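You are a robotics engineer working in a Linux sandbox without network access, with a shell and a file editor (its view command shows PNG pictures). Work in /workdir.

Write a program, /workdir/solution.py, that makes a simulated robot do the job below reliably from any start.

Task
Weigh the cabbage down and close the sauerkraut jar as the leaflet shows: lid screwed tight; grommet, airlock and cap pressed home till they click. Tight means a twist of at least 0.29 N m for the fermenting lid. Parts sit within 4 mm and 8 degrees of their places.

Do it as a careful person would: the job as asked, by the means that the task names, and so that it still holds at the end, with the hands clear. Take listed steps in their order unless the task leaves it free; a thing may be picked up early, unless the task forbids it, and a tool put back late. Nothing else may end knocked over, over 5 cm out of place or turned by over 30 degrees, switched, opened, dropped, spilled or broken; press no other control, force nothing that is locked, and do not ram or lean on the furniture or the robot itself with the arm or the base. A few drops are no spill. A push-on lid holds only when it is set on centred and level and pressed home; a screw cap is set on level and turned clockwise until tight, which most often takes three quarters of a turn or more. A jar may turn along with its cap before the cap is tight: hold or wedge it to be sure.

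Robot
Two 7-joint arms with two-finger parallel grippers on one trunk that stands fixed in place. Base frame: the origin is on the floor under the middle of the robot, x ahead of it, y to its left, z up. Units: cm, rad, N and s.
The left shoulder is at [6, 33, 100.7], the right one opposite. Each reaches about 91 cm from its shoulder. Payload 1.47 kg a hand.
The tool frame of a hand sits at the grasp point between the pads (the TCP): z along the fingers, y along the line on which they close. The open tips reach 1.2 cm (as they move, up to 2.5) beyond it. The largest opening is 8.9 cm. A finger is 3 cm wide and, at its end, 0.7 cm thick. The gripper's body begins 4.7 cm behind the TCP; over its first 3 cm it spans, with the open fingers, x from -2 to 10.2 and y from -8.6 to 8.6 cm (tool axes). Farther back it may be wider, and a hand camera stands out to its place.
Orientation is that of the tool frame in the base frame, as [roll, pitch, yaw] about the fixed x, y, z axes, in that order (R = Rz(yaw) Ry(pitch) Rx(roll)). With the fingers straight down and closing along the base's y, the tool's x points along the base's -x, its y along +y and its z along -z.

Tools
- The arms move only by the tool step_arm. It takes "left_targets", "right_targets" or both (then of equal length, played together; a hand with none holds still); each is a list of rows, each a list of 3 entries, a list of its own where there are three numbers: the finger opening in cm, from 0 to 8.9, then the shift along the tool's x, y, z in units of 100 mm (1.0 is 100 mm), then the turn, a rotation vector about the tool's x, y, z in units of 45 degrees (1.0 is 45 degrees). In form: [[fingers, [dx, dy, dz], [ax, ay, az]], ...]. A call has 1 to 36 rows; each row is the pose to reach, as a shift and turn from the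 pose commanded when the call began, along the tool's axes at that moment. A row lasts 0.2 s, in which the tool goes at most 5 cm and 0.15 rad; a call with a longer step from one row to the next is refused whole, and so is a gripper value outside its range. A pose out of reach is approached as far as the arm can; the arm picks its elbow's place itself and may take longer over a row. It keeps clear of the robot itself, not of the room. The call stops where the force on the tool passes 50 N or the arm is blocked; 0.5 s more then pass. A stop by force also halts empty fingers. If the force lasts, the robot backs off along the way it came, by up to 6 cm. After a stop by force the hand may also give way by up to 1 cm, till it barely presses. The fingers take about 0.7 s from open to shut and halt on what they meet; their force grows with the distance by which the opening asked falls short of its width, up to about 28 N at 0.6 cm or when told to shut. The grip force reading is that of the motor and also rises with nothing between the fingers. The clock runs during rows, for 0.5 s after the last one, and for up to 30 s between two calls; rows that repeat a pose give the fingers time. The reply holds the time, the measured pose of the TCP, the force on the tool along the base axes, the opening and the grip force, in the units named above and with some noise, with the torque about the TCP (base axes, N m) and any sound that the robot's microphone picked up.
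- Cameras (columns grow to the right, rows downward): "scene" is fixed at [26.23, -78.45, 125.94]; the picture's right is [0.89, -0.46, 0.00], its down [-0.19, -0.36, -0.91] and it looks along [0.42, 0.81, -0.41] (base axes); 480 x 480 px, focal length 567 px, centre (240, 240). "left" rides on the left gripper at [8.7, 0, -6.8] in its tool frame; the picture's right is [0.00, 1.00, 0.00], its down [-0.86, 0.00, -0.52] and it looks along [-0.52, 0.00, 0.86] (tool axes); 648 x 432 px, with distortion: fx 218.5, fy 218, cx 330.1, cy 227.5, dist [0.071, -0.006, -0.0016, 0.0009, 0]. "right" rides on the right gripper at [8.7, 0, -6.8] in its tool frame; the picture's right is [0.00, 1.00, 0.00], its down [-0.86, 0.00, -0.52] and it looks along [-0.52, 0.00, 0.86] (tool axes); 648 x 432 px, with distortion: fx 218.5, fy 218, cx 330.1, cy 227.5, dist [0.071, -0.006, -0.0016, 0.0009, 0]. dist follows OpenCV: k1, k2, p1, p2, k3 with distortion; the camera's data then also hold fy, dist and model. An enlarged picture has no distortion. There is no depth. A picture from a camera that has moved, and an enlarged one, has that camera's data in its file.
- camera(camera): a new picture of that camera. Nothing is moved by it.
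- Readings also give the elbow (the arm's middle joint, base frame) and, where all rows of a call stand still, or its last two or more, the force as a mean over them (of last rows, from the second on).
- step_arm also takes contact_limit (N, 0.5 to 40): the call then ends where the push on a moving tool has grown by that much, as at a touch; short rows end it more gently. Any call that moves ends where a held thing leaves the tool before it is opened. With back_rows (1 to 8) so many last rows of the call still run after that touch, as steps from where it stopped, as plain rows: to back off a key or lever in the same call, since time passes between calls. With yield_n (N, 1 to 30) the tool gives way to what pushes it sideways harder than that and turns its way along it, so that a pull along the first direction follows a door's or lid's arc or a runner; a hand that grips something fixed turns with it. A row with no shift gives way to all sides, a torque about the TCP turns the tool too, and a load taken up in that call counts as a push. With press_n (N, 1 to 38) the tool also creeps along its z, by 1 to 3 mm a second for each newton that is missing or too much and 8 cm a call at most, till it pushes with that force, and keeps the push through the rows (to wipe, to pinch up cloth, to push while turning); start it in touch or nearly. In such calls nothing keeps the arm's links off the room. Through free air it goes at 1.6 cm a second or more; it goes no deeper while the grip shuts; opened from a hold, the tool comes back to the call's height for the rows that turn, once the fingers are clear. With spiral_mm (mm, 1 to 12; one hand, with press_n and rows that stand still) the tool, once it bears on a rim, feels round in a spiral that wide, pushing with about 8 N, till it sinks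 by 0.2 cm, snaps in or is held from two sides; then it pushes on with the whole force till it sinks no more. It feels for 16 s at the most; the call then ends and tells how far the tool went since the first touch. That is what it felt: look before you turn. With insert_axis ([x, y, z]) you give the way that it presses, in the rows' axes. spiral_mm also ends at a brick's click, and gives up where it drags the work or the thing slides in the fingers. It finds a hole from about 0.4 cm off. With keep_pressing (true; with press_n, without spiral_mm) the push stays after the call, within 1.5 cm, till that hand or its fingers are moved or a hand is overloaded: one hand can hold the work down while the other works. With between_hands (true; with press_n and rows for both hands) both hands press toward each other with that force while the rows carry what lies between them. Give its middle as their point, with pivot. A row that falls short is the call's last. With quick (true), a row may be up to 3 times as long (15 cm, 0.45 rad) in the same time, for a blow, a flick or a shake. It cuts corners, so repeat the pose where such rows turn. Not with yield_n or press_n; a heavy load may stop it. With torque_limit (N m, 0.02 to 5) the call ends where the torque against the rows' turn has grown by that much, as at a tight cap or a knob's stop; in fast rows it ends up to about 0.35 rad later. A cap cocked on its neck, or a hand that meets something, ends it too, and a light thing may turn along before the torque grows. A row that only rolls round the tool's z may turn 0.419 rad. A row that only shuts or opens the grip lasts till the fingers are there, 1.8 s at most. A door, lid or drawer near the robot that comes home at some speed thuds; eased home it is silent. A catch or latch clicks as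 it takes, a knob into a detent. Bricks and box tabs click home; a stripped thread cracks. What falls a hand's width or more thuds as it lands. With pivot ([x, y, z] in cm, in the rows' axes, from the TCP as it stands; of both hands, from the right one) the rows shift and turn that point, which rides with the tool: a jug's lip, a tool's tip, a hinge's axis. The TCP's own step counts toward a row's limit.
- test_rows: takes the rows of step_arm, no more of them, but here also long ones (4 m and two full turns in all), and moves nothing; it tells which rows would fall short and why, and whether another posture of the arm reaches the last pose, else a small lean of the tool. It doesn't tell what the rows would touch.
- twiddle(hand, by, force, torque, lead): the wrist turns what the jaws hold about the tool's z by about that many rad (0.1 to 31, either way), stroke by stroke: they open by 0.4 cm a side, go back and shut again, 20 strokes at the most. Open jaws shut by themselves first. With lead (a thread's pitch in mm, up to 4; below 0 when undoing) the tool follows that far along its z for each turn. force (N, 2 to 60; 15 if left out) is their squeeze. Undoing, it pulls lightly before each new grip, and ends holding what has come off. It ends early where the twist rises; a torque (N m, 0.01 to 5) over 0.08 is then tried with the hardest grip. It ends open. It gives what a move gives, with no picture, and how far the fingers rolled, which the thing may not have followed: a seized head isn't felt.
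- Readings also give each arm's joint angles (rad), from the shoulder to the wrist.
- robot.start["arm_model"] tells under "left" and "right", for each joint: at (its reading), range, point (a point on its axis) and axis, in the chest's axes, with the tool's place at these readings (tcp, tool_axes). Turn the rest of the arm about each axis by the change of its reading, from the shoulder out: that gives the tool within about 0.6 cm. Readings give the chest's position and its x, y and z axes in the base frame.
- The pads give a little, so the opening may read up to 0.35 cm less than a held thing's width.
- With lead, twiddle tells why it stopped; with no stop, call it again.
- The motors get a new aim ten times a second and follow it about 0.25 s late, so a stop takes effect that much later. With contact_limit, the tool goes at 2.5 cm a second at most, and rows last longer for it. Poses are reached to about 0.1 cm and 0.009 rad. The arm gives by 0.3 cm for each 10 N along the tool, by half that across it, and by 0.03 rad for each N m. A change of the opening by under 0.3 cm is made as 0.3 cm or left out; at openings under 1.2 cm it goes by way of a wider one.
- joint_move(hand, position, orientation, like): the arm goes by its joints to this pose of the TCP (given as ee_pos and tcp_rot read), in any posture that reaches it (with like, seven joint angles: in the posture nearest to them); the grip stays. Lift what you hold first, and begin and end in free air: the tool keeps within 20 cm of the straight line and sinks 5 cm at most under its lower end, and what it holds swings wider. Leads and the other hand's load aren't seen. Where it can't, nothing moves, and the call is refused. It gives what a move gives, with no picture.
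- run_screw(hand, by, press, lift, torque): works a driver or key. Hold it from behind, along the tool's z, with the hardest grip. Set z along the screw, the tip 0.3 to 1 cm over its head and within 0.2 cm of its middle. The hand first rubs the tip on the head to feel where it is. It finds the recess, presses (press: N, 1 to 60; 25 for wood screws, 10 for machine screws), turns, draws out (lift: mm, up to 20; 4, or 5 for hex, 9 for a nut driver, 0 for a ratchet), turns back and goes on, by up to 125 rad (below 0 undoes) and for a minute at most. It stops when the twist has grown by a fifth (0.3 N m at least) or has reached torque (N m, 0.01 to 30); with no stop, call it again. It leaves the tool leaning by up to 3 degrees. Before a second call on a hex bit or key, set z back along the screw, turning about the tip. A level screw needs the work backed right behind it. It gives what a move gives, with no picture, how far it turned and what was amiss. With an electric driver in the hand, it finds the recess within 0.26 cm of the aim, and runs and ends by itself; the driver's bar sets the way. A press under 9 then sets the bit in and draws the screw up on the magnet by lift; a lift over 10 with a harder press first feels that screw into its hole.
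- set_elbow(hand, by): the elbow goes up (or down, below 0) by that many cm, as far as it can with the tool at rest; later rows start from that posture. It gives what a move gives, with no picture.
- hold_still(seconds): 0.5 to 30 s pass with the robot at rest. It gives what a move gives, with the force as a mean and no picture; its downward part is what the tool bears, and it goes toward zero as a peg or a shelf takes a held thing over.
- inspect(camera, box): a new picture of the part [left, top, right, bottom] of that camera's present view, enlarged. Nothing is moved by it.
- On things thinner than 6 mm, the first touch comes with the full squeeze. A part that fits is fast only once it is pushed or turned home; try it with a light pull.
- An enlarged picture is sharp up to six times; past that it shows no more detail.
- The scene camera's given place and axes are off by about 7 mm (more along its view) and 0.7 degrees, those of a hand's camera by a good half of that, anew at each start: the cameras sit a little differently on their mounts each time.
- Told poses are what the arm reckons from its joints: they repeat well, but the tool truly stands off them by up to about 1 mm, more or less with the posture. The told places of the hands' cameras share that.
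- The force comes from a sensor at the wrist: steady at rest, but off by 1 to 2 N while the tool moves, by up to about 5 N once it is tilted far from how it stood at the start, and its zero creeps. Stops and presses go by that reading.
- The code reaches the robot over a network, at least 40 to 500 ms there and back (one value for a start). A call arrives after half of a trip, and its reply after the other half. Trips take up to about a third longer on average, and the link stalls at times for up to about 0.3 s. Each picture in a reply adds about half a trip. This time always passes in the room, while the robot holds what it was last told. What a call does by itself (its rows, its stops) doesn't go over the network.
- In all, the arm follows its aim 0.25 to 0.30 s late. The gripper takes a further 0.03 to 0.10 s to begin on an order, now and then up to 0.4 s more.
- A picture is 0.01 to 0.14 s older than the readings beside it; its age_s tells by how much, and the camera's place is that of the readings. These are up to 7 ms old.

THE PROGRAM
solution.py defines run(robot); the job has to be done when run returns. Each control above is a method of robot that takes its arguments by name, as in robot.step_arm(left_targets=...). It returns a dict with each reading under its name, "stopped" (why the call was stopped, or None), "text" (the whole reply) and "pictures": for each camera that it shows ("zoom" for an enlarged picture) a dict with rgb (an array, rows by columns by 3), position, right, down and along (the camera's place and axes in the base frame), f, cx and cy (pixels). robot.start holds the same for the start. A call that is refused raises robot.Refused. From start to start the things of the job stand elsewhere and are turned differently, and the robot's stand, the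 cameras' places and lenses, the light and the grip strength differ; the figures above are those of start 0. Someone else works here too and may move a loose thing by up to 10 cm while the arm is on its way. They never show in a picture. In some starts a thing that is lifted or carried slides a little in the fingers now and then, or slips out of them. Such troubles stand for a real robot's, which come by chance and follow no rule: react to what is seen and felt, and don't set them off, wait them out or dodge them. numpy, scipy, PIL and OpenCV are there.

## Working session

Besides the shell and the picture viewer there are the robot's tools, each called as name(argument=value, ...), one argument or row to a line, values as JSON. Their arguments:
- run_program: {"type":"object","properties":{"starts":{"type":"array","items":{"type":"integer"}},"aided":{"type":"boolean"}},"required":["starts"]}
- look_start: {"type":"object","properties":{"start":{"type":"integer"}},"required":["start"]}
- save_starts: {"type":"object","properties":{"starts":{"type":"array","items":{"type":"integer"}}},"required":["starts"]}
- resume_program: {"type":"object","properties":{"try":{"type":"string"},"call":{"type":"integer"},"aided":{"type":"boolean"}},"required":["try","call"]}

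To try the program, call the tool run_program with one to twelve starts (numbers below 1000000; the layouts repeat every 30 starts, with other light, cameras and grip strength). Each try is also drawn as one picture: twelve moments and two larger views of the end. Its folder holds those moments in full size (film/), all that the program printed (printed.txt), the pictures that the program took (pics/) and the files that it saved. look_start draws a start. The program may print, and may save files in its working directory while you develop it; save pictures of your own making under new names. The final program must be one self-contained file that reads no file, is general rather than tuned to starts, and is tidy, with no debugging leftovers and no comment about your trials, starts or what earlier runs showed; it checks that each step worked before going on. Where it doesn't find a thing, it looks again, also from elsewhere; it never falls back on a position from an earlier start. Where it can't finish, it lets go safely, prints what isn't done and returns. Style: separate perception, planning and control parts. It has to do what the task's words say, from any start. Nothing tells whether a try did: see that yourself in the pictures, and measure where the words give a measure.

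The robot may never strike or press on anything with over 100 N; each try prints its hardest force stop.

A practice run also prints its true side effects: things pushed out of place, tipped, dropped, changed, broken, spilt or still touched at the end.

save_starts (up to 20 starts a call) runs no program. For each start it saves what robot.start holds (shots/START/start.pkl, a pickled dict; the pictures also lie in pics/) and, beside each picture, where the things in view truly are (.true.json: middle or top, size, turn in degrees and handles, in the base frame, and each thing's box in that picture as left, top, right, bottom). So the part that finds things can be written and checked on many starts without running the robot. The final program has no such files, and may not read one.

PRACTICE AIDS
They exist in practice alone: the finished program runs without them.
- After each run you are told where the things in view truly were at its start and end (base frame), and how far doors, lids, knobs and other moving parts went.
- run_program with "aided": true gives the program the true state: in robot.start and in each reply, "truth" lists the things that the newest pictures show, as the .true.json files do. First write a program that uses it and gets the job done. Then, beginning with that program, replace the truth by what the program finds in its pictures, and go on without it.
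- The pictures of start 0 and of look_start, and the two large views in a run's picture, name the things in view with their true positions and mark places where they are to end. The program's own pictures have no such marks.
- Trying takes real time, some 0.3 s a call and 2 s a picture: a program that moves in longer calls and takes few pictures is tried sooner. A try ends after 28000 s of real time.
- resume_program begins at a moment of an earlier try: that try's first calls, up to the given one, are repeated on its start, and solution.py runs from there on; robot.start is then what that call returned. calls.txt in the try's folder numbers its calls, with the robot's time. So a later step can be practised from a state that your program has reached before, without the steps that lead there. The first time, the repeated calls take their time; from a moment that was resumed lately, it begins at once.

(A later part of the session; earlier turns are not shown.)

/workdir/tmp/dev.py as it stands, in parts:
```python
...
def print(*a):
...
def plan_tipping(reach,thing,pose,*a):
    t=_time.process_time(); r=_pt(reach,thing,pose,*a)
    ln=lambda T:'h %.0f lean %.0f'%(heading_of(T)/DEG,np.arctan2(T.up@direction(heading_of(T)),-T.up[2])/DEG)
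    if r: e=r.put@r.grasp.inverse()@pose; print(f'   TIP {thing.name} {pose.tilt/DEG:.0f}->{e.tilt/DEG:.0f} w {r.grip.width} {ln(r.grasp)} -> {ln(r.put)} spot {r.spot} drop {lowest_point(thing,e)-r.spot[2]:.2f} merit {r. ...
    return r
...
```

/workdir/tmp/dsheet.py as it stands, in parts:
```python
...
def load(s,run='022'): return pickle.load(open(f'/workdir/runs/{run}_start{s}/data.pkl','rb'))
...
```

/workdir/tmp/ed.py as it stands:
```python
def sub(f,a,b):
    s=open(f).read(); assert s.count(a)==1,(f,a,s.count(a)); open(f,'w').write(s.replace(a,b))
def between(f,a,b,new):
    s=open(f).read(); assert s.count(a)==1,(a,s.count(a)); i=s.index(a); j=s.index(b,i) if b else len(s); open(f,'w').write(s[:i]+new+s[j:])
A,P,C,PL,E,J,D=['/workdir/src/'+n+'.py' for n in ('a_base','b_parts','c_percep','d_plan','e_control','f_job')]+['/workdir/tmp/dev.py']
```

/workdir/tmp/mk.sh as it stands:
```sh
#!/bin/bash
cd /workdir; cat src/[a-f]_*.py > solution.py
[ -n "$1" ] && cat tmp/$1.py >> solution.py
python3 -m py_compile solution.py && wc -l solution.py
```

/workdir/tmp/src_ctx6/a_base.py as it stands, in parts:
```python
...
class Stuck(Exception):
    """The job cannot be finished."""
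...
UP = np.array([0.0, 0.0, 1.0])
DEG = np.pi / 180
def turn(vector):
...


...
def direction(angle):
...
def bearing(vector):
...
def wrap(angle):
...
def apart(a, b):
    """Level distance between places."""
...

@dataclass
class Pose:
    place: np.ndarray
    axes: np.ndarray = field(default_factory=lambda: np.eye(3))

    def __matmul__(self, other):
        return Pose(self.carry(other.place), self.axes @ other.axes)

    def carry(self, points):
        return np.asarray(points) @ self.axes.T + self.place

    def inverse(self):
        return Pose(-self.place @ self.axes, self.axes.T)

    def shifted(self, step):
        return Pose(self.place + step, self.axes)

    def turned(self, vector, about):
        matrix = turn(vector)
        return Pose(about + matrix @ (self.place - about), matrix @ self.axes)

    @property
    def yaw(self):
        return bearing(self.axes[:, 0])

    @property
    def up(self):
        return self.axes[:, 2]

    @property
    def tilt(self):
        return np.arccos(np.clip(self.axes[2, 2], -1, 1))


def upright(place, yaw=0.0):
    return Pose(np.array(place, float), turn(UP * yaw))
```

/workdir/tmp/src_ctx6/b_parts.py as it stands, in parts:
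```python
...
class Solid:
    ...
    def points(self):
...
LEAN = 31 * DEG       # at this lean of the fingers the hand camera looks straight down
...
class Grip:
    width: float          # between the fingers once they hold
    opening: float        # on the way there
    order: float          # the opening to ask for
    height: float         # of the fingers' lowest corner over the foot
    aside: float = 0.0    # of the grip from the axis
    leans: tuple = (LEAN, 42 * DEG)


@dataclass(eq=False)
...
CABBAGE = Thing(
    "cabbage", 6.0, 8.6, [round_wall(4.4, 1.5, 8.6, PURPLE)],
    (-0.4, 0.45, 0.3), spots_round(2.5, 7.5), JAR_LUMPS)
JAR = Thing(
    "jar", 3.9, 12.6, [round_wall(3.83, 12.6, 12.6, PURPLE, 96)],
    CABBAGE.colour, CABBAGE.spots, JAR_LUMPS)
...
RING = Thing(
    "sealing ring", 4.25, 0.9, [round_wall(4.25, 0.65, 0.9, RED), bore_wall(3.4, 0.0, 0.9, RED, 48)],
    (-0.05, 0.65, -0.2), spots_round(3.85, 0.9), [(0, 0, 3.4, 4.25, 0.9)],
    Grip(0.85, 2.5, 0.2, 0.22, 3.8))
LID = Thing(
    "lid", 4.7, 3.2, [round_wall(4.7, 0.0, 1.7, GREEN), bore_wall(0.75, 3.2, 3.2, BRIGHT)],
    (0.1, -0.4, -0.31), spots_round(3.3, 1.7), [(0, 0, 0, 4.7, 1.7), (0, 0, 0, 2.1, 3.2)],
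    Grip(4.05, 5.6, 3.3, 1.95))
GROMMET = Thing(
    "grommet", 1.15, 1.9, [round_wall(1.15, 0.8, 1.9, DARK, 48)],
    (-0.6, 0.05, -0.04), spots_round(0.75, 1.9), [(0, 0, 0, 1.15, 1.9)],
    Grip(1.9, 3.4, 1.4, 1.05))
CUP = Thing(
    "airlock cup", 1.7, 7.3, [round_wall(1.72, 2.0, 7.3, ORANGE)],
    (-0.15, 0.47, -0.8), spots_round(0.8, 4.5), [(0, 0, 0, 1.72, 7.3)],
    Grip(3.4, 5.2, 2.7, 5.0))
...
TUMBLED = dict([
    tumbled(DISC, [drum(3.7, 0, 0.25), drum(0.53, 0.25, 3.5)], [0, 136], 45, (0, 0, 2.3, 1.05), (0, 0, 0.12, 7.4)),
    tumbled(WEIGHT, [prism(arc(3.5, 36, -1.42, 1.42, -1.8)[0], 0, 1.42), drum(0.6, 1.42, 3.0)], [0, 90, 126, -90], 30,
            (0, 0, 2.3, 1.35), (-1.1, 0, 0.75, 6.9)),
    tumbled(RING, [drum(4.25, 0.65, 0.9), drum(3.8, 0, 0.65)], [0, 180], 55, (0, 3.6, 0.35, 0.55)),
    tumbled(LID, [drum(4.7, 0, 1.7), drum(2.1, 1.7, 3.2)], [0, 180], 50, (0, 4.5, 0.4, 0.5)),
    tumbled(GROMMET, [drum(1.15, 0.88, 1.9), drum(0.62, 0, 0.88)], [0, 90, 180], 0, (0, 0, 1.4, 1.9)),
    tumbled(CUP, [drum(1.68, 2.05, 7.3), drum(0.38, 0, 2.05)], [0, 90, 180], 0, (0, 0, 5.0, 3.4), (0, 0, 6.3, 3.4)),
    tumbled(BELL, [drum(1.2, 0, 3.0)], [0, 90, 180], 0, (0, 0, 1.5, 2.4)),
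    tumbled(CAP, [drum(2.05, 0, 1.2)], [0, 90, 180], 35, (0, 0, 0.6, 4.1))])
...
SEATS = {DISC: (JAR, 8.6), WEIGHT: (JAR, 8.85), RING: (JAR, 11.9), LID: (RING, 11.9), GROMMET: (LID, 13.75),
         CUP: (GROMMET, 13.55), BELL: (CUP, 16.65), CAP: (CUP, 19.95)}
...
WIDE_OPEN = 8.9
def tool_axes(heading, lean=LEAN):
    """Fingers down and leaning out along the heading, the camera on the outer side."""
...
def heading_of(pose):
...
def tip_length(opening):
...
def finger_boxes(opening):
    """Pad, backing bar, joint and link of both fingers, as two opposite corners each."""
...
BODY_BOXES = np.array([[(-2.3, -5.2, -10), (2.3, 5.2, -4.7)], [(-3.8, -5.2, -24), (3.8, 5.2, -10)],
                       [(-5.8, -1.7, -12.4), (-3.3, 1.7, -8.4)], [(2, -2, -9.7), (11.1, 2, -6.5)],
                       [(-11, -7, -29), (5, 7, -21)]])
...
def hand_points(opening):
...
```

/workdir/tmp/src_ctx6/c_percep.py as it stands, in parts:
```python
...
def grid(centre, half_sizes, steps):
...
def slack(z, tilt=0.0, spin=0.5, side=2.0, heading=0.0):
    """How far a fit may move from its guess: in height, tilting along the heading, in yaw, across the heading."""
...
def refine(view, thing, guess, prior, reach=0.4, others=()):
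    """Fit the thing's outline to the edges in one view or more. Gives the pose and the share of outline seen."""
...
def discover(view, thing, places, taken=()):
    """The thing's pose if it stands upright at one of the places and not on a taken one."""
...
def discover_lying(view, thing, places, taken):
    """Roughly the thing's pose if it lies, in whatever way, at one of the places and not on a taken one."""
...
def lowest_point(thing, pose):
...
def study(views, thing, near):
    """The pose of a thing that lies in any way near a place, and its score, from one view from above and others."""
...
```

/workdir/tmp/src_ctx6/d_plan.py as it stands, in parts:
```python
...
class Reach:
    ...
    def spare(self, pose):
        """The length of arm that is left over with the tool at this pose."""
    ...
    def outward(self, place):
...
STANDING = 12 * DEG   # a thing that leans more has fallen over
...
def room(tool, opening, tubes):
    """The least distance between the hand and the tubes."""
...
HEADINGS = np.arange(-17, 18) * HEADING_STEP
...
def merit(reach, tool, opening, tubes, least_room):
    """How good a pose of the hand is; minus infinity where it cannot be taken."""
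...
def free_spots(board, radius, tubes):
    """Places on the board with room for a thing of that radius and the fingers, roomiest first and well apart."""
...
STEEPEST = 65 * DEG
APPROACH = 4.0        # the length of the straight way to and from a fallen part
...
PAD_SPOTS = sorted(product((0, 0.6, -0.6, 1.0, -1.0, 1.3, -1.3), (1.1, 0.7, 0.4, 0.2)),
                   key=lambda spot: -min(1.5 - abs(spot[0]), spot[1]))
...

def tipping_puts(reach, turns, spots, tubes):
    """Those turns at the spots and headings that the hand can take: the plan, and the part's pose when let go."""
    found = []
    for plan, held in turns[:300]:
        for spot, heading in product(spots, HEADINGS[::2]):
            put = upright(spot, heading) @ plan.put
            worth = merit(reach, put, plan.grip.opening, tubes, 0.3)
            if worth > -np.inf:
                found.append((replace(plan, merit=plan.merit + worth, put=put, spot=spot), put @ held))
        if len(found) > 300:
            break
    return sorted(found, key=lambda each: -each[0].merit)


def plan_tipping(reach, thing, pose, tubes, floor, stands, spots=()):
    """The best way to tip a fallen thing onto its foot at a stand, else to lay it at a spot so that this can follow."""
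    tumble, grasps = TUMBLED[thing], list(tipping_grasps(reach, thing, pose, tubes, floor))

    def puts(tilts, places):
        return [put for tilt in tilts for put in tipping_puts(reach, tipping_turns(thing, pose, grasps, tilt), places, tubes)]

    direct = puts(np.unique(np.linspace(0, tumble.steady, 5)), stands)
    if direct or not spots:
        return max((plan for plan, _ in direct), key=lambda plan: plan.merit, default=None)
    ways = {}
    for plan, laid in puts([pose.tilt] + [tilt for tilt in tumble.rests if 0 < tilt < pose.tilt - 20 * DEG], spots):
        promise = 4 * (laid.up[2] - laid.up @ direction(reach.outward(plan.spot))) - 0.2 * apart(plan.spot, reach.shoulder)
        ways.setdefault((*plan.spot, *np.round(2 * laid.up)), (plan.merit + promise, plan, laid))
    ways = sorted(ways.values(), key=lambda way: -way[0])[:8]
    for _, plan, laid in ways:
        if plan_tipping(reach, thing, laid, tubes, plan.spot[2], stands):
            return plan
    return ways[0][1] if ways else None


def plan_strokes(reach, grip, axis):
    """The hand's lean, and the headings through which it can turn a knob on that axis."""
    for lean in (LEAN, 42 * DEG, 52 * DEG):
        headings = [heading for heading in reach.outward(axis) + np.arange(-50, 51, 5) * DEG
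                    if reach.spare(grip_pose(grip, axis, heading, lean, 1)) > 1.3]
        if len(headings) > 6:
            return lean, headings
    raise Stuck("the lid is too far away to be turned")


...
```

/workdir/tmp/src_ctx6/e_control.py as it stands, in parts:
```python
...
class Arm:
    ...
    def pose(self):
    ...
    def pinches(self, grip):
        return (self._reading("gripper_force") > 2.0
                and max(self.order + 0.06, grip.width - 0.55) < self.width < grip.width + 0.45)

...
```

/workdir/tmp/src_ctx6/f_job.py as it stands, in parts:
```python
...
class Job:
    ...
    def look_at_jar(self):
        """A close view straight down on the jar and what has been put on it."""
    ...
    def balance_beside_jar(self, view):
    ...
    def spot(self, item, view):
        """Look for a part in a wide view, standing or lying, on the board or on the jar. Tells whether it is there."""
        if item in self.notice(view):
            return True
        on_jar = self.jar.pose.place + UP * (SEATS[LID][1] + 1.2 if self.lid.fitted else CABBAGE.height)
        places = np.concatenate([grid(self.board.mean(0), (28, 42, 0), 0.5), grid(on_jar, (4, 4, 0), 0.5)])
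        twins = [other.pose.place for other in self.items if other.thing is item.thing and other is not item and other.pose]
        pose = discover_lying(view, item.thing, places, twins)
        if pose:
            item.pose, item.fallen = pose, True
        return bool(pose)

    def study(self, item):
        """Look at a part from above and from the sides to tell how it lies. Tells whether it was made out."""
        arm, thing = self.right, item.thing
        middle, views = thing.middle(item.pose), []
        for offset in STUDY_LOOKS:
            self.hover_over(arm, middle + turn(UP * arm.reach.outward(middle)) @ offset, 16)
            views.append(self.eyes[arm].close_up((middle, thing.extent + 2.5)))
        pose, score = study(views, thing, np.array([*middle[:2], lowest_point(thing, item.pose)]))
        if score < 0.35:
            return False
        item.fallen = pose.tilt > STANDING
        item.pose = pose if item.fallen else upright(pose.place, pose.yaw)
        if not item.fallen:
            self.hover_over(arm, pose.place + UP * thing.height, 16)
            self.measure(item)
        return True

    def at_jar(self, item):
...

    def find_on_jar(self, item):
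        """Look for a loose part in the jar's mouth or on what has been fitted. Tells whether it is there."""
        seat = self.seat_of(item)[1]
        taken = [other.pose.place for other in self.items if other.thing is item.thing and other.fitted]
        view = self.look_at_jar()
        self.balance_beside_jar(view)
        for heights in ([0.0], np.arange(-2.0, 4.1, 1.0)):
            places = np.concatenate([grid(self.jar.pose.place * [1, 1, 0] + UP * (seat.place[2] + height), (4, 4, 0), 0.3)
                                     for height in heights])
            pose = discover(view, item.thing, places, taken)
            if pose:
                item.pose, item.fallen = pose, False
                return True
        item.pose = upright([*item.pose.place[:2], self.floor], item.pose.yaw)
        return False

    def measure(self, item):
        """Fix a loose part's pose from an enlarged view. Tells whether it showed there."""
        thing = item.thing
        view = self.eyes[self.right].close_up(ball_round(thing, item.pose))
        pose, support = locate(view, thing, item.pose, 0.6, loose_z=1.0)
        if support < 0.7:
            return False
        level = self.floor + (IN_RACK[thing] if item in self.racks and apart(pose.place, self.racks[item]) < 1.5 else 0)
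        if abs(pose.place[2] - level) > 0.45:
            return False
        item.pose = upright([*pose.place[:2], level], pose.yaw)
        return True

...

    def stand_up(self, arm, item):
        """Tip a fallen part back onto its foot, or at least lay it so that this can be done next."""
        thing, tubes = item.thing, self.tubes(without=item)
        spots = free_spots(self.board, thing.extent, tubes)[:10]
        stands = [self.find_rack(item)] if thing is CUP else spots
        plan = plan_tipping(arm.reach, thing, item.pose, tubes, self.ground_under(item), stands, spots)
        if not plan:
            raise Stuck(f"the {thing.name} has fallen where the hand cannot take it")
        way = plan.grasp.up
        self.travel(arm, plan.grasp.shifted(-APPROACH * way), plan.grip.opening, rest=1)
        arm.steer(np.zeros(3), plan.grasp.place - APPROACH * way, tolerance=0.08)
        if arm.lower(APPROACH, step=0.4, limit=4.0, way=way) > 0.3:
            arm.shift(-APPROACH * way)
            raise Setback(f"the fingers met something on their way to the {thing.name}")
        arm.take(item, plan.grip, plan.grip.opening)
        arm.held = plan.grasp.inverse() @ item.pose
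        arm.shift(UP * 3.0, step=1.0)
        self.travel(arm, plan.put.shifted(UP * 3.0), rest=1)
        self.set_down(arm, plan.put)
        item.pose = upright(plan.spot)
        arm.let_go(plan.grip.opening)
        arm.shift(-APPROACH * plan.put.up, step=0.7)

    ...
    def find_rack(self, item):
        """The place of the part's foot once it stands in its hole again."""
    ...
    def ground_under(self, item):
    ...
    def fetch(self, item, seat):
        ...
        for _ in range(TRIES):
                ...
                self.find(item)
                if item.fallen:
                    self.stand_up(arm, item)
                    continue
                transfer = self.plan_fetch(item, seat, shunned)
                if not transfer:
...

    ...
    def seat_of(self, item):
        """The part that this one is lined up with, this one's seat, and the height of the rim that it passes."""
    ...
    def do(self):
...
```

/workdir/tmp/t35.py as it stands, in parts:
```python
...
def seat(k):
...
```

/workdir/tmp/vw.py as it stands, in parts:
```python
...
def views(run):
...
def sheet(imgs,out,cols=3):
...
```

```bash
cd /workdir; python3 tmp/an2.py 051; for s in 45 48 49; do echo "#### $s"; grep -n -A14 'DRILL' runs/051_start$s/log.txt | cut -c1-190 | tail -22; done; echo; grep -n 'heard\|thud' runs/051_start48/log.txt | head
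```

```text
## 051_start45 
  [54] DRILL drop half weight at [ 79.96 -10.35 89.25]: {nosit} S([ 80.82 -10.82 85.29] tilt 88.5 sc0.33 T90) S([ 74.78 -27.64 77.32] tilt 1.2 sc0.24 T90) S([ 73.85 -25.98 75.99] tilt 91.8 sc0.43 T90)
  !! Not finished: the half weight has fallen where the hand cannot take it. 
## 051_start46 
  [62] DRILL drop half weight at [76.88 -5.12 89.09]: {nosit} S([75.27 -2.21 76.47] tilt 0.2 sc0.82 T0) pick pick
  [128] DRILL drop half weight at [61.84 10.92 76.97]: S([61.69 10.83 76.47] tilt 3.2 sc0.87 T0) pick
  [174] DRILL drop sealing ring at [64.33 -8.24 82.85]: S([62.38 -7.31 75.37] tilt 0.3 sc0.98 T0) U pick
  [215] DRILL drop lid at [ 72.58 -13.52 89.22]: S([ 70.54 -15.05 76.53] tilt 0.3 sc0.97 T0) pick
  [351] DRILL drop airlock cup at [79.19 -9.86 92.3 ]: {nosit} pick
## 051_start47 
  [36] DRILL drop press disc at [ 78.25 -11.01 89.55]: {nosit} S([68.58 -8.94 76.64] tilt 142.7 sc0.95 T143) TIP143->143 S([66.07 4.47 76.56] tilt 135.5 sc0.81 T136) TIP135->34 TIP135->135 S([66.36 3.33 76.56] tilt 135.7 sc0.82 T136) TIP136->45 U S([67.63 5.7 76.93] tilt 1.1 sc0.89 T0) pick
  [341] DRILL drop grommet at [81.62 -9.11 90.14]:
## 051_start48 
  [152] DRILL drop lid at [ 78.23 -10.23 89.64]: {nosit} S([67.58 -1.63 76.65] tilt 0.2 sc0.98 T0) pick
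  [256] DRILL drop grommet at [ 77.52 -11.55 91.44]: {nosit} S([ 79.6 -16.6 76.1] tilt 89.6 sc0.68 T90)
  !! Not finished: the grommet has fallen where the hand cannot take it. 
## 051_start49 
  [124] DRILL drop sealing ring at [81.56 -9. 88.58]: {nosit}
  !! Not finished: the sealing ring is nowhere to be seen. 
#### 45
28:   [54] DRILL drop half weight at [ 79.96 -10.35  89.25]
29-Trying again: the half weight slipped out of the fingers.
30-   [58] misfit       weight [ 81.13 -10.64  83.46] s 0.60 d [-0.45  0.19 -0.25] tilt 0.0 yaw -104.5 err [ 0.46 -0.08 -0.44] Ttilt 90 Tyaw 165.0
31-The half weight does not sit right yet.
32-   [70] STUDY half weight mid [ 80.82 -10.82  85.29] tilt 88.5 az -105 score 0.33 open 0.00 err [ 0.27 -0.02  0.14] Ttilt 90 Tyaw 165.0
33-   [88] STUDY half weight mid [ 74.78 -27.64  77.32] tilt 1.2 az 103 score 0.24 open 0.00 err [ -6.07 -16.84  -8.09] Ttilt 90 Tyaw 165.0
34-   [107] STUDY half weight mid [ 73.85 -25.98  75.99] tilt 91.8 az 0 score 0.43 open 0.00 err [ -6.74 -15.18  -9.16] Ttilt 90 Tyaw 165.0
35-Not finished: the half weight has fallen where the hand cannot take it. Not fitted: half weight, half weight, sealing ring, lid, grommet, airlock cup, float bell, dust cap.
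36-cpu 38 s
#### 48
65-Trying again: the lid slipped out of the fingers.
66-   [156] misfit      lid     [81.48 -9.13 86.91] s 0.09 d [-0.03 -0.15 -0.01] tilt 0.0 err [13.98 -7.53 11.91] Ttilt 0
67-The lid does not sit right yet.
68-   [172] STUDY lid mid [67.58 -1.63 76.65] tilt 0.2 az 54 score 0.98 open 0.00 err [ 0.08 -0.03  0.05] Ttilt 0
69-   [174] measure     lid     [67.55 -1.64 75.06] s 0.98 d [-0.03 -0.    0.01] tilt 0.0 err [ 0.05 -0.04  0.06] Ttilt 0
70-   [177] pick_up     lid     [67.58 -1.63 75.02] s 0.94 d [0.03 0.01 0.07] tilt 0.0 err [ 0.08 -0.03  0.02] Ttilt 0
71-   [179] pick_up h 20->20 lean 31 goal [81.51 -8.98 86.93] merit 6.4 w 4.09 f 22.4 q [-0.1  -0.12  0.17]
72-   [181] HELD        lid     [ 78.21 -10.24  89.72] s 0.86 d [0.05 0.03 0.05] tilt 0.0 err [ 0.01 -0.04  0.02] Ttilt 0
73-   [181] measure_bas ng ring [81.48 -9.01 86.93] s 1.00 d [-0.03 -0.03  0.  ] tilt 0 err [ 0.08 -0.01  0.08] Ttilt 0
74-      [187] ['stopped in row 12 (right hand): CONTACT'] z 91.68
75-   [189] lower left 0.53 foot [81.49 -8.99 86.88]
76-   [193] misfit      lid     [81.47 -8.99 86.94] s 0.95 d [-0.01  0.03  0.01] tilt 0.0 err [0.07 0.01 0.04] Ttilt 0
77-        h 14 z 91.76 Tz 0.12 F [-1.3 -1.2  1.3] w 4.09
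78-        h -22 z 91.72 Tz 0.09 F [-0.7 -1.2  2.1] w 4.09
--
99:   [256] DRILL drop grommet at [ 77.52 -11.55  91.44]
100-Trying again: the grommet slipped out of the fingers.
101-   [260] misfit      grommet [81.73 -9.78 88.86] s 0.21 d [ 0.18 -0.71  0.09] tilt 0.0 err [ 2.13  6.82 13.71] Ttilt 90
102-The grommet does not sit right yet.
103-   [274] STUDY grommet mid [ 79.6 -16.6  76.1] tilt 89.6 az 92 score 0.68 open 0.00 err [ 0. -0. -0.] Ttilt 90
104-Not finished: the grommet has fallen where the hand cannot take it. Not fitted: grommet, airlock cup, float bell, dust cap.
105-cpu 37 s
#### 49
54:   [124] DRILL drop sealing ring at [81.56 -9.   88.58]
55-Trying again: the sealing ring slipped out of the fingers.
56-   [128] misfit      ng ring [81.08 -9.49 87.48] s 0.62 d [-0.54 -0.43  0.51] tilt 0.0 err [-0.02 -0.19  0.03] Ttilt 13
57-The sealing ring does not sit right yet.
58-Not finished: the sealing ring is nowhere to be seen. Not fitted: sealing ring, lid, grommet, airlock cup, float bell, dust cap.
59-cpu 31 s

98:      [256] ['heard: thud'] z 95.61
```

```bash
cd /workdir
cat > tmp/t40.py <<'E'
exec(open('/workdir/tmp/vw.py').read())
imgs=[]
for run,pick in (('051_start49',lambda V:[n for n in V if n>=128][:2]),('051_start48',lambda V:[n for n in V if n>=266][:1]),('051_start45',lambda V:[n for n in V if n>=58][:1])):
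    V=views(run)
    for n in pick(V):
        print(run,n,V[n]['who'])
        imgs.append(np.array(Image.open(V[n]['file']).convert('RGB').resize((540,360))))
sheet(imgs,'tmp/o.png',2)
E
python3 tmp/t40.py
```

```text
051_start49 128 look_at_jar
051_start49 130 look_at_jar
051_start48 266 find
051_start45 58 look_at_jar
```

View /workdir/tmp/o.png

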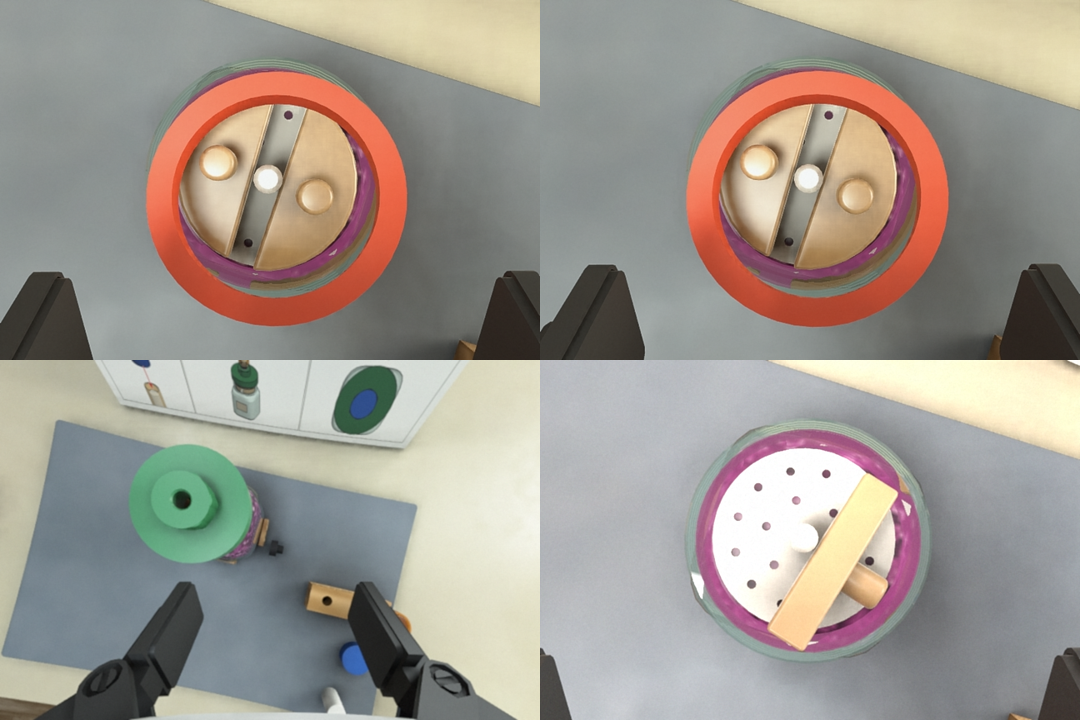

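```bash
cd /workdir; cat > tmp/e1.py <<'E'
exec(open('/workdir/tmp/ed.py').read())
sub(P,"""    leans: tuple = (LEAN, 42 * DEG)
""","""    leans: tuple = (LEAN, 42 * DEG)
    leeway: float = 0.45  # how much wider it may turn out
""")
sub(P,"[0, 180], 55, (0, 3.6, 0.35, 0.55)),","[0, 180], 55, (0, 3.6, 0.35, 0.55), (0, 3.8, 0.75, 0.85)),")
sub(P,"[0, 180], 50, (0, 4.5, 0.4, 0.5)),","[0, 180], 50, (0, 4.5, 0.4, 0.5), (0, 0, 2.6, 4.05)),")
sub(P,"[0, 90, 180], 0, (0, 0, 1.5, 2.4)),","[0, 90, 180], 0, (0, 0, 1.5, 2.4), (0, 0, 2.4, 2.4)),")
sub(E,"< self.width < grip.width + 0.45)","< self.width < grip.width + grip.leeway)")
between(PL,"@dataclass\nclass Tipping:","def tipping_puts(",'''@dataclass
class Tipping:
    """Take a fallen part with the tool at `grasp`, and let it go with the tool at `put`, to land at `spot`."""
    merit: float
    grip: Grip
    grasp: Pose
    lean: float
    held: Pose
    put: Pose = None
    spot: np.ndarray = None


def clear_of(tool, opening, points, floor):
    """Whether the hand is off the floor and off the points."""
    local = tool.inverse().carry(points)[:, None]
    boxes = np.sort(np.concatenate([finger_boxes(opening), BODY_BOXES]), axis=1)
    return (tool.carry(hand_points(round(opening, 1)))[:, 2].min() > floor + 0.2
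            and not np.all((local > boxes[:, 0]) & (local < boxes[:, 1]), axis=-1).any())


def level_holds(thing, pose, heading):
    """Holds across the thing's axis or on its two ends: width, middle, and the turn that squares it with the pads."""
    closing = tool_axes(heading)[:, 1]
    share = np.clip(pose.up @ closing, -1, 1)
    about = np.cross(pose.up, np.copysign(1, share) * closing)
    about /= max(np.linalg.norm(about), 1e-9)
    squaring = -np.arcsin(abs(share)) * about
    for point, width in TUMBLED[thing].handles:
        for aside in {point[1], -point[1]}:
            yield width, pose.carry(point * [1, 0, 1]) + aside * turn(-squaring) @ closing, squaring
    if abs(pose.up[2]) < 0.15:
        yield thing.height, thing.middle(pose), np.arccos(abs(share)) * about


def tipping_grasps(reach, thing, pose, tubes, floor, most_skew):
    """Grasps that close along a level line, and turn the thing by no more than `most_skew` as they do."""
    surface = TUMBLED[thing].surface
    for heading in [*wrap(bearing(pose.up) + np.arange(4) * np.pi / 2), *HEADINGS[1::2]]:
        for width, middle, squaring in level_holds(thing, pose, heading):
            skew, squared = np.linalg.norm(squaring), pose.turned(squaring, middle)
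            grip = Grip(width, min(round(width + 1.7 + skew, 1), WIDE_OPEN), max(0.0, width - 0.7), 0.0, leeway=0.45 + skew)
            for lean in np.linspace(-STEEPEST, STEEPEST, 27) if skew < most_skew else ():
                axes = tool_axes(heading, lean)
                for across, depth in PAD_SPOTS if reach.spare(Pose(middle, axes)) > 0 else ():
                    tool = Pose(middle - axes @ [across, 0, tip_length(width) - depth], axes)
                    if (clear_of(tool, grip.opening, pose.carry(surface), floor)
                            and clear_of(tool, width + 0.5, squared.carry(surface), floor)
                            and room(tool, round(width, 1), tubes) > 0.05):
                        worth = min(merit(reach, each, grip.opening, tubes, 0.1)
                                    for each in (tool, tool.shifted(-APPROACH * axes[:, 2])))
                        if worth > -np.inf:
                            worth += 3 * min(1.5 - abs(across), depth, 0.7) - 6 * skew
                            yield Tipping(worth, grip, tool, lean, tool.inverse() @ squared)
                        break


def tipping_turns(thing, grasps, tilt):
    """Ways to tip the thing to that tilt, each with its put at the origin; the best first."""
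    turns = []
    for plan in grasps:
        change = (plan.grasp @ plan.held).tilt - tilt
        for lean in plan.lean + change * np.array((1, -1) if change > 0.01 else (1,)):
            tool = Pose(np.zeros(3), tool_axes(0.0, lean))
            part = tool @ plan.held
            lowest = lowest_point(thing, part)
            drop = max(0.0, lowest + 0.2 - tool.carry(hand_points(round(plan.grip.width, 1)))[:, 2].min())
            if abs(lean) <= STEEPEST and part.tilt < tilt + 8 * DEG and drop < max(1.2, 0.8 * thing.radius):
                sway = thing.radius * (1 - np.cos(tilt)) + thing.height / 2 * np.sin(tilt)
                landing = thing.middle(part) - direction(bearing(part.up)) * sway * (tilt <= TUMBLED[thing].steady)
                turns.append(replace(plan, merit=plan.merit - 2 * tilt - 3 * drop - 0.5 * (plan.lean ** 2 + lean ** 2),
                                     put=tool.shifted([-landing[0], -landing[1], drop - lowest])))
    return sorted(turns, key=lambda plan: -plan.merit)


''')
between(PL,"def tipping_puts(","def plan_strokes(",'''def tipping_puts(reach, turns, spots, tubes):
    """Those turns at the spots and headings that the hand can take; the best first."""
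    found = []
    for plan in turns[:300]:
        for spot, heading in product(spots, HEADINGS[::2]):
            put = upright(spot, heading) @ plan.put
            worth = merit(reach, put, plan.grip.opening, tubes, 0.3)
            if worth > -np.inf:
                found.append(replace(plan, merit=plan.merit + worth, put=put, spot=spot))
        if len(found) > 300:
            break
    return sorted(found, key=lambda plan: -plan.merit)


def plan_tipping(reach, thing, pose, tubes, floor, stands, spots=(), most_skew=4 * DEG):
    """The best way to tip a fallen thing onto its foot at a stand, else to lay it at a spot so that this can follow."""
    tumble, grasps = TUMBLED[thing], list(tipping_grasps(reach, thing, pose, tubes, floor, most_skew))

    def puts(tilts, places):
        return [put for tilt in tilts for put in tipping_puts(reach, tipping_turns(thing, grasps, tilt), places, tubes)]

    direct = puts(np.unique(np.linspace(0, tumble.steady, 5)), stands)
    if direct or not spots:
        return max(direct, key=lambda plan: plan.merit, default=None)
    ways = {}
    for plan in puts([pose.tilt] + [tilt for tilt in tumble.rests if 0 < tilt < pose.tilt - 20 * DEG], spots):
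        up = (plan.put @ plan.held).up
        promise = 4 * (up[2] - up @ direction(reach.outward(plan.spot))) - 0.2 * apart(plan.spot, reach.shoulder)
        ways.setdefault((*plan.spot, *np.round(2 * up)), (plan.merit + promise, plan))
    plans = [plan for _, plan in sorted(ways.values(), key=lambda way: -way[0])[:8]]
    return next((plan for plan in plans if plan_tipping(reach, thing, plan.put @ plan.held, tubes, plan.spot[2], stands)),
                plans[0] if plans else None)


''')
between(J,"    def stand_up(self","        way = plan.grasp.up",'''    def plan_tipping(self, item):
        """How to stand a fallen part up; by a slanted grasp only if there is no square one."""
        thing, tubes = item.thing, self.tubes(without=item)
        spots = free_spots(self.board, thing.extent, tubes)[:10]
        stands = [self.find_rack(item)] if thing is CUP else spots
        for most_skew in np.array([4, 25, 50]) * DEG:
            plan = plan_tipping(self.right.reach, thing, item.pose, tubes, self.ground_under(item), stands, spots, most_skew)
            if plan:
                return plan
        if item.pose.tilt > 20 * DEG:
            raise Stuck(f"the {thing.name} has fallen where the hand cannot take it")
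        return None

    def stand_up(self, arm, item, plan):
        """Tip a fallen part back onto its foot, or at least lay it so that this can be done next."""
        thing = item.thing
''')
sub(J,"        arm.held = plan.grasp.inverse() @ item.pose\n","        arm.held = plan.held\n")
sub(J,"""                if item.fallen:
                    self.stand_up(arm, item)
                    continue
""","""                tipping = item.fallen and self.plan_tipping(item)
                if tipping:
                    self.stand_up(arm, item, tipping)
                    continue
""")
sub(J,"""        if score < 0.35:
            return False
        item.fallen = pose.tilt > STANDING
        item.pose = pose if item.fallen else upright(pose.place, pose.yaw)
        if not item.fallen:
""","""        if score < (0.3 if self.at_jar(item) else 0.5):
            return False
        item.fallen = pose.tilt > min(STANDING, 0.45 / thing.radius)
        item.pose = pose if item.fallen else upright(pose.place, pose.yaw)
        if not item.fallen and not self.at_jar(item):
""")
between(J,"    def find_on_jar(self","    def measure(self",'''    def find_on_jar(self, item):
        """Look for a loose part in the jar's mouth or on what has been fitted. Tells whether it is there."""
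        thing, (_, seat, rim), foot = item.thing, self.seat_of(item), self.jar.pose.place
        twins = [other.pose.place for other in self.items if other.thing is thing and other.fitted]
        view = self.look_at_jar()
        self.balance_beside_jar(view)

        def places(*heights):
            return np.concatenate([grid([*foot[:2], height], (4, 4, 0), 0.3) for height in heights])

        level = (discover(view, thing, places(seat.place[2]), twins)
                 or discover(view, thing, places(*seat.place[2] + np.arange(-2, 5)), twins))
        if not level or refine(view, thing, level, slack(0.3), 0.25)[1] < 0.72:
            for height in (seat.place[2], rim, foot[2] + JAR.height + 0.5):
                item.pose = discover_lying(view, thing, places(height), twins)
                if item.pose and self.study(item):
                    return True
        item.pose, item.fallen = level or upright([*foot[:2], self.floor]), not level
        return bool(level)

''')
sub(J,"""        on_jar = self.jar.pose.place + UP * (SEATS[LID][1] + 1.2 if self.lid.fitted else CABBAGE.height)
        places = np.concatenate([grid(self.board.mean(0), (28, 42, 0), 0.5), grid(on_jar, (4, 4, 0), 0.5)])
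""","""        on_jar = self.jar.pose.place + UP * (SEATS[LID][1] + 1.2 if self.lid.fitted else CABBAGE.height)
        places = np.concatenate([grid(self.board.mean(0), (28, 42, 0), 0.5), grid(on_jar, (4, 4, 0), 0.5)])
""")
sub(D,"if r: e=r.put@r.grasp.inverse()@pose;","if r: e=r.put@r.held;")
E
python3 tmp/e1.py; tmp/mk.sh dev; grep -h 'misfit' runs/047*/log.txt | awk '{for(i=1;i<=NF;i++) if($i=="s") print $3,$4,$(i+1)}' | sed 's/ \[[^ ]*//' | sort | awk '{k=$1; v=$NF; a[k]=a[k]" "v} END{for(k in a) print k, a[k]}'
```

```text
2110 solution.py
weight  0.52 0.86 0.87 0.87 0.88 0.90 0.93 0.94 0.94 0.94 0.94 0.94 0.95 0.96 0.96 0.96 0.96 0.98 0.98 0.98 0.98 1.00 1.00 1.00 1.00 1.00 1.00 1.00 1.00 1.00 1.00 1.00 1.00 1.00 1.00 1.00 1.00 1.00 1.00 1.00 1.00 1.00 1.00 1.00 1.00 1.00
lid  0.92 0.93 0.95 0.97 0.98 1.00 1.00 1.00 1.00 1.00 1.00
ng  0.75 0.78 0.80 0.80 0.82 0.83 0.84 0.88 0.89 0.91 0.94 0.98
at  0.98 0.98 1.00 1.00 1.00 1.00 1.00 1.00 1.00 1.00 1.00
ock  0.90 0.92 0.97 0.97 1.00 1.00 1.00 1.00 1.00 1.00 1.00
ss  0.90 0.92 0.97 0.97 1.00 1.00 1.00 1.00 1.00 1.00 1.00 1.00
ust  0.97 0.99 1.00 1.00 1.00 1.00 1.00 1.00 1.00 1.00 1.00
grommet  0.75 0.75 0.77 0.79 0.83 0.92 0.98 1.00 1.00 1.00 1.00
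```

```bash
cd /workdir; ls runs/051_start48/*.pkl runs/051_start49/*.pkl runs/051_start45/*.pkl | xargs -n1 basename | tr '\n' ' '; ls shots | head -30 | tr '\n' ' '; cat > tmp/fj.py <<'E'
"""a Job without a robot, from a checkpoint"""
import pickle,glob,time
exec(''.join(open(f).read() for f in sorted(glob.glob('/workdir/src/[a-f]_*.py'))))
np.set_printoptions(precision=2,suppress=True,linewidth=170)
class _R:
    Refused=RuntimeError
    start=pickle.load(open(sorted(glob.glob('/workdir/shots/*/start.pkl'))[0],'rb'))
def fake(ck):
    d=pickle.load(open(glob.glob(ck)[0],'rb')); job=Job(_R()); its=job.items+[job.jar]
    for i,(p,h,v) in zip(its,d['items']): i.pose=p and Pose(*p); vars(i).update(v)
    job.board=d['board']; job.racks={its[k]:v for k,v in d['racks'].items()}
    for a,(aim,o,r) in zip((job.right,job.left),d['arms']): a.reach.__dict__.update(r)
    job.find_rack=lambda it:job.racks[it]
    return job
def lie(thing,mid,tilt,az):
    R=turn(UP*az*DEG)@turn([0,tilt*DEG,0]); return Pose(np.array(mid)-R[:,2]*thing.height/2,R)
def show(job,it):
    t=time.process_time()
    try: r=job.plan_tipping(it)
    except Stuck as e: r=None
    ln=lambda T:'h %.0f lean %.0f'%(heading_of(T)/DEG,np.arctan2(T.up@direction(heading_of(T)),-T.up[2])/DEG)
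    s=f'{it.thing.name} mid {it.thing.middle(it.pose)} tilt {it.pose.tilt/DEG:.0f} az {bearing(it.pose.up)/DEG:.0f}: '
    if r: e=r.put@r.held; s+=f'->{e.tilt/DEG:.0f} w {r.grip.width} skew {(r.grip.leeway-.45)/DEG:.0f} {ln(r.grasp)} -> {ln(r.put)} spot {r.spot} merit {r.merit:.1f}'
    else: s+='NONE'
    print(s,f'cpu {time.process_time()-t:.1f}'); return r
E
cat > tmp/t41.py <<'E'
exec(open('/workdir/tmp/fj.py').read())
job=fake('/workdir/runs/051_start48/ck_*_grommet.pkl'); it=job.grommet
for az in (92,45,0,-45,-90,180):
    it.pose=lie(GROMMET,[79.6,-16.6,76.1],90,az); it.fallen=True; show(job,it)
job=fake('/workdir/runs/051_start49/ck_*_sealing_ring.pkl'); it=job.ring
for az in (0,45,90,135,180,-135,-90,-45):
    it.pose=lie(RING,np.array([81.5,-9,87.9])+0.5*-direction(az*DEG),13,az); it.fallen=True; show(job,it)
E
python3 tmp/t41.py
```

```text
ck_26_press_disc.pkl ck_45_half_weight.pkl views.pkl ck_122_sealing_ring.pkl ck_143_lid.pkl ck_193_tighten.pkl ck_247_grommet.pkl ck_26_press_disc.pkl ck_49_half_weight.pkl ck_70_half_weight.pkl views.pkl ck_113_sealing_ring.pkl ck_26_press_disc.pkl ck_48_half_weight.pkl ck_69_half_weight.pkl views.pkl 0 1 10 11 12 13 14 15 16 17 18 19 2 3 30 31 32 33 34 35 36 37 38 39 4 40 41 42 43 44 grommet mid [ 79.6 -16.6  76.1] tilt 90 az 92: NONE cpu 6.9
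grommet mid [ 79.6 -16.6  76.1] tilt 90 az 45: NONE cpu 6.6
grommet mid [ 79.6 -16.6  76.1] tilt 90 az 0: NONE cpu 4.7
grommet mid [ 79.6 -16.6  76.1] tilt 90 az -45: NONE cpu 6.6
grommet mid [ 79.6 -16.6  76.1] tilt 90 az -90: ->0 w 1.9 skew 10 h 80 lean 45 -> h 90 lean -45 spot [ 64.81 -20.    74.96] merit 0.6 cpu 3.2
grommet mid [ 79.6 -16.6  76.1] tilt 90 az 180: NONE cpu 4.8
sealing ring mid [81.  -9.  87.9] tilt 13 az 0: ->0 w 0.85 skew 0 h 0 lean 35 -> h 30 lean 48 spot [79.28  6.81 75.05] merit 5.6 cpu 2.6
sealing ring mid [81.15 -9.35 87.9 ] tilt 13 az 45: ->0 w 0.85 skew 0 h 45 lean 30 -> h 30 lean 43 spot [67.28 -0.19 75.05] merit 5.8 cpu 3.7
sealing ring mid [81.5 -9.5 87.9] tilt 13 az 90: ->0 w 0.85 skew 2 h 80 lean 45 -> h 30 lean 58 spot [79.28  6.81 75.05] merit 4.5 cpu 1.6
sealing ring mid [81.85 -9.35 87.9 ] tilt 13 az 135: ->0 w 0.85 skew 1 h -40 lean 45 -> h 30 lean 32 spot [70.28  9.81 75.05] merit 5.3 cpu 2.2
sealing ring mid [82.  -9.  87.9] tilt 13 az 180: ->0 w 0.85 skew 0 h 0 lean 30 -> h 30 lean 17 spot [69.28  4.81 75.05] merit 5.8 cpu 2.9
sealing ring mid [81.85 -8.65 87.9 ] tilt 13 az -135: ->0 w 0.85 skew 0 h 45 lean 30 -> h 30 lean 17 spot [67.28 -0.19 75.05] merit 6.0 cpu 4.1
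sealing ring mid [81.5 -8.5 87.9] tilt 13 az -90: ->0 w 0.85 skew 2 h 80 lean 35 -> h 30 lean 22 spot [67.28 -0.19 75.05] merit 5.4 cpu 1.7
sealing ring mid [81.15 -8.65 87.9 ] tilt 13 az -45: ->0 w 0.85 skew 1 h -40 lean 45 -> h 30 lean 58 spot [70.28  9.81 75.05] merit 4.9 cpu 2.0
```

```bash
cd /workdir; cat > tmp/e2.py <<'E'
exec(open('/workdir/tmp/ed.py').read())
between(PL,"def tipping_grasps(","def tipping_turns(",'''def tipping_grasps(reach, thing, pose, tubes, floor, most_skew):
    """Grasps that close along a level line, and turn the thing by no more than `most_skew` as they do."""
    surface = TUMBLED[thing].surface
    tubes = tubes[apart(tubes[:, :2], pose.place[:2]) < 35]
    for heading in [*wrap(bearing(pose.up) + np.arange(4) * np.pi / 2), *HEADINGS[1::2]]:
        for width, middle, squaring in level_holds(thing, pose, heading):
            skew, squared = np.linalg.norm(squaring), pose.turned(squaring, middle)
            grip = Grip(width, min(round(width + 1.7 + skew, 1), WIDE_OPEN), max(0.0, width - 0.7), 0.0, leeway=0.45 + skew)
            for lean in np.linspace(-STEEPEST, STEEPEST, 27) if skew < most_skew else ():
                axes = tool_axes(heading, lean)
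                for across, depth in PAD_SPOTS if reach.spare(Pose(middle, axes)) > 0 else ():
                    tool = Pose(middle - axes @ [across, 0, tip_length(width) - depth], axes)
                    if not (clear_of(tool, grip.opening, pose.carry(surface), floor)
                            and clear_of(tool, width + 0.5, squared.carry(surface), floor)):
                        continue
                    worth = min(merit(reach, each, grip.opening, tubes, 0.1)
                                for each in (tool, tool.shifted(-APPROACH * axes[:, 2])))
                    if worth > -np.inf and room(tool, round(width, 1), tubes) > 0.05:
                        worth += 3 * min(1.5 - abs(across), depth, 0.7) - 6 * skew
                        yield Tipping(worth, grip, tool, lean, tool.inverse() @ squared)
                        break


''')
sub(PL,"    tubes = tubes[apart(tubes[:, :2], pose.place[:2]) < 35]\n","")
sub(PL,'''    local = tool.inverse().carry(points)[:, None]
    boxes = np.sort(np.concatenate([finger_boxes(opening), BODY_BOXES]), axis=1)
    return (tool.carry(hand_points(round(opening, 1)))[:, 2].min() > floor + 0.2
            and not np.all((local > boxes[:, 0]) & (local < boxes[:, 1]), axis=-1).any())
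''','''    if tool.carry(hand_points(round(opening, 1)))[:, 2].min() < floor + 0.2:
        return False
    local = tool.inverse().carry(points)[:, None]
    boxes = np.sort(np.concatenate([finger_boxes(opening), BODY_BOXES]), axis=1)
    return not np.all((local > boxes[:, 0]) & (local < boxes[:, 1]), axis=-1).any()
''')
E
python3 tmp/e2.py; python3 tmp/t41.py | head -7
```

```text
grommet mid [ 79.6 -16.6  76.1] tilt 90 az 92: NONE cpu 5.7
grommet mid [ 79.6 -16.6  76.1] tilt 90 az 45: NONE cpu 6.0
grommet mid [ 79.6 -16.6  76.1] tilt 90 az 0: NONE cpu 4.6
grommet mid [ 79.6 -16.6  76.1] tilt 90 az -45: NONE cpu 6.2
grommet mid [ 79.6 -16.6  76.1] tilt 90 az -90: ->0 w 1.9 skew 10 h 80 lean 45 -> h 90 lean -45 spot [ 64.81 -20.    74.96] merit 0.6 cpu 2.8
grommet mid [ 79.6 -16.6  76.1] tilt 90 az 180: NONE cpu 4.6
sealing ring mid [81.  -9.  87.9] tilt 13 az 0: ->0 w 0.85 skew 0 h 0 lean 35 -> h 30 lean 48 spot [79.28  6.81 75.05] merit 5.6 cpu 2.4
```

```bash
cd /workdir; cat > tmp/t42.py <<'E'
exec(open('/workdir/tmp/fj.py').read())
job=fake('/workdir/runs/051_start48/ck_*_grommet.pkl'); it=job.grommet
it.pose=lie(GROMMET,[79.6,-16.6,76.1],90,92); tubes=job.tubes(without=it); print(tubes); reach=job.right.reach
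mid=it.pose.carry([0,0,1.4])
print('rows heading, cols lean; spare/room')
leans=[-45,-30,-15,0,15,30,45,55,65]; print('    ',leans)
for h in range(-110,120,10):
    row=''
    for l in leans:
        axes=tool_axes(h*DEG,l*DEG); best=None
        for across,depth in PAD_SPOTS:
            tool=Pose(mid-axes@[across,0,tip_length(1.9)-depth],axes)
            if tool.carry(hand_points(3.6))[:,2].min()<job.floor+.2: continue
            r=(room(tool,3.6,tubes),reach.spare(tool))
            if best is None or r>best: best=r
        row+=' %5.1f/%4.1f'%(best[1],best[0]) if best else '     floor '
    print('%4d'%h,row)
E
python3 tmp/t42.py
```

```text
[[ 74.19 -24.96   0.     3.    77.26]
 [ 74.2  -30.78   0.     3.    77.26]
 [ 81.56  -9.09   0.     3.7   83.88]
 [ 81.56  -9.09   0.     0.53  87.13]
 [ 81.62 -11.19   0.     1.6   85.38]
 [ 83.72 -10.76   0.     1.5   85.38]
 [ 79.52 -10.81   0.     1.5   85.38]
 [ 81.62 -10.99   0.     0.68  86.88]
 [ 81.58  -6.95   0.     1.6   85.38]
 [ 79.49  -7.41   0.     1.5   85.38]
 [ 83.69  -7.29   0.     1.5   85.38]
 [ 81.58  -7.15   0.     0.68  86.88]
 [ 81.48  -9.01   3.4    4.25  87.83]
 [ 81.55  -9.07   0.     4.7   88.13]
 [ 81.55  -9.07   0.     2.1   89.63]
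 [ 74.05 -30.94   0.     1.72  82.56]
 [ 60.   -29.13   0.     1.2   77.96]
 [ 66.51 -31.38   0.     2.05  76.16]
 [ 81.55  -9.     3.83   4.6   87.63]
 [ 81.55  -9.     4.6    5.7   86.03]
 [ 81.55  -9.     4.6    6.5   77.63]]
rows heading, cols lean; spare/room
     [-45, -30, -15, 0, 15, 30, 45, 55, 65]
-110    4.6/-1.2   2.8/-0.7   0.8/ 0.1  -2.4/-1.2  -6.4/-2.8 -11.6/-3.6 -15.1/-3.0 -17.5/-3.0 -20.1/-3.3
-100    1.8/-0.8   0.9/-0.6  -0.4/ 0.1  -2.6/-1.2  -5.5/-2.8  -9.5/-3.5 -12.4/-3.0 -14.4/-3.0 -16.6/-3.4
 -90   -1.3/-0.5  -1.2/-0.7  -1.6/ 0.4  -2.8/-1.2  -4.6/-2.8  -7.3/-3.5  -9.4/-2.9 -11.2/-3.4 -13.0/-4.0
 -80   -4.4/-0.6  -3.4/-0.9  -3.1/ 0.0  -3.0/-1.2  -3.5/-2.8  -4.8/-3.0  -6.1/-3.2  -7.4/-3.7  -8.8/-4.1
 -70   -7.7/-0.8  -5.9/-0.9  -4.5/-0.4  -3.0/-1.2  -2.5/-2.1  -2.5/-3.5  -3.1/-3.6  -3.8/-3.7  -4.7/-4.3
 -60  -10.7/-0.9  -7.7/-0.9  -5.9/-0.8  -3.4/-1.1  -1.6/-2.7  -0.3/-4.3   0.0/-4.3  -0.1/-4.5  -0.7/-4.6
 -50  -13.7/-0.9  -9.6/-0.9  -7.2/-0.9  -3.6/-1.4  -0.7/-3.4   1.7/-3.8   3.0/-4.3   3.4/-4.4   3.2/-3.9
 -40  -16.2/-0.9 -11.8/-0.9  -8.2/-0.9  -3.8/-2.2   0.2/-3.2   3.6/-4.4   5.5/-4.3   6.6/-3.5   6.8/-2.9
 -30  -18.8/-0.9 -14.1/-0.9  -9.5/-1.4  -4.0/-2.6   0.9/-4.0   5.8/-4.0   8.2/-3.1   9.3/-2.3   9.8/-1.7
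 -20  -20.8/-1.0 -15.5/-1.7 -10.3/-2.1  -4.1/-3.4   3.6/-3.0   7.2/-2.8  10.1/-1.9  11.4/-1.1  11.9/-0.9
 -10  -22.2/-2.3 -16.6/-2.9 -11.0/-3.2  -1.8/-3.3   4.3/-2.1   8.3/-1.6  11.2/-0.9  12.4/-0.9  13.2/-0.9
   0  -23.2/-3.5 -17.3/-4.2  -8.8/-3.9  -1.8/-2.6   4.8/-1.3   9.0/-0.9  12.1/-0.9  12.2/-0.9  13.5/-0.9
  10  -23.3/-4.2 -16.7/-4.4  -9.2/-3.3  -1.7/-2.1   5.0/-0.9   8.3/-0.9  12.4/-0.9  13.0/-0.9  12.2/-0.9
  20  -23.3/-4.3 -16.7/-3.9  -8.9/-3.3  -1.7/-1.3   4.9/-0.9   7.9/-0.9  11.2/-0.9  13.0/-0.9  13.0/-0.9
  30  -22.7/-4.2 -16.4/-4.4  -8.7/-2.6  -2.5/-1.5   4.0/-1.3   7.7/-0.9  11.5/-0.9  13.1/-0.8  13.5/-0.8
  40  -21.3/-3.6 -15.1/-3.4  -8.3/-2.3  -3.6/-2.3   3.5/-1.3   7.9/-0.8  10.7/-0.8  12.1/-0.7  12.8/-0.6
  50  -19.7/-3.7 -14.2/-3.5  -8.2/-3.3  -2.0/-3.1   2.7/-1.3   5.8/-0.8   9.1/-0.6  10.4/-0.5  10.8/-0.9
  60  -17.6/-4.2 -13.4/-3.9  -7.7/-3.8  -2.2/-3.1   1.8/-1.4   5.1/-0.7   7.3/-0.4   8.1/-0.5   8.5/-0.8
  70  -15.1/-3.8 -10.7/-3.2  -7.1/-3.0  -2.7/-3.0   0.5/-1.1   3.2/-0.4   4.7/-0.2   5.1/-0.4   5.2/-0.9
  80  -12.4/-3.7  -8.8/-3.3  -6.1/-3.1  -2.8/-3.1  -0.6/-1.2   1.1/-0.4   1.8/-0.3   1.9/-0.2   1.5/-0.4
  90   -9.4/-4.3  -7.3/-3.9  -4.8/-3.7  -2.8/-3.1  -1.7/-1.3  -1.2/-0.7  -1.3/-0.4  -1.7/-0.3  -2.4/-0.7
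 100   -6.3/-3.7  -4.7/-3.4  -3.6/-3.1  -3.0/-3.1  -3.0/-1.3  -3.4/-0.9  -4.4/-0.6  -5.4/-0.5  -6.6/-0.3
 110   -3.1/-3.7  -2.5/-3.5  -2.5/-2.2  -3.0/-2.2  -4.3/-1.3  -5.9/-0.9  -7.7/-0.8  -9.2/-0.7 -10.8/-0.6
```

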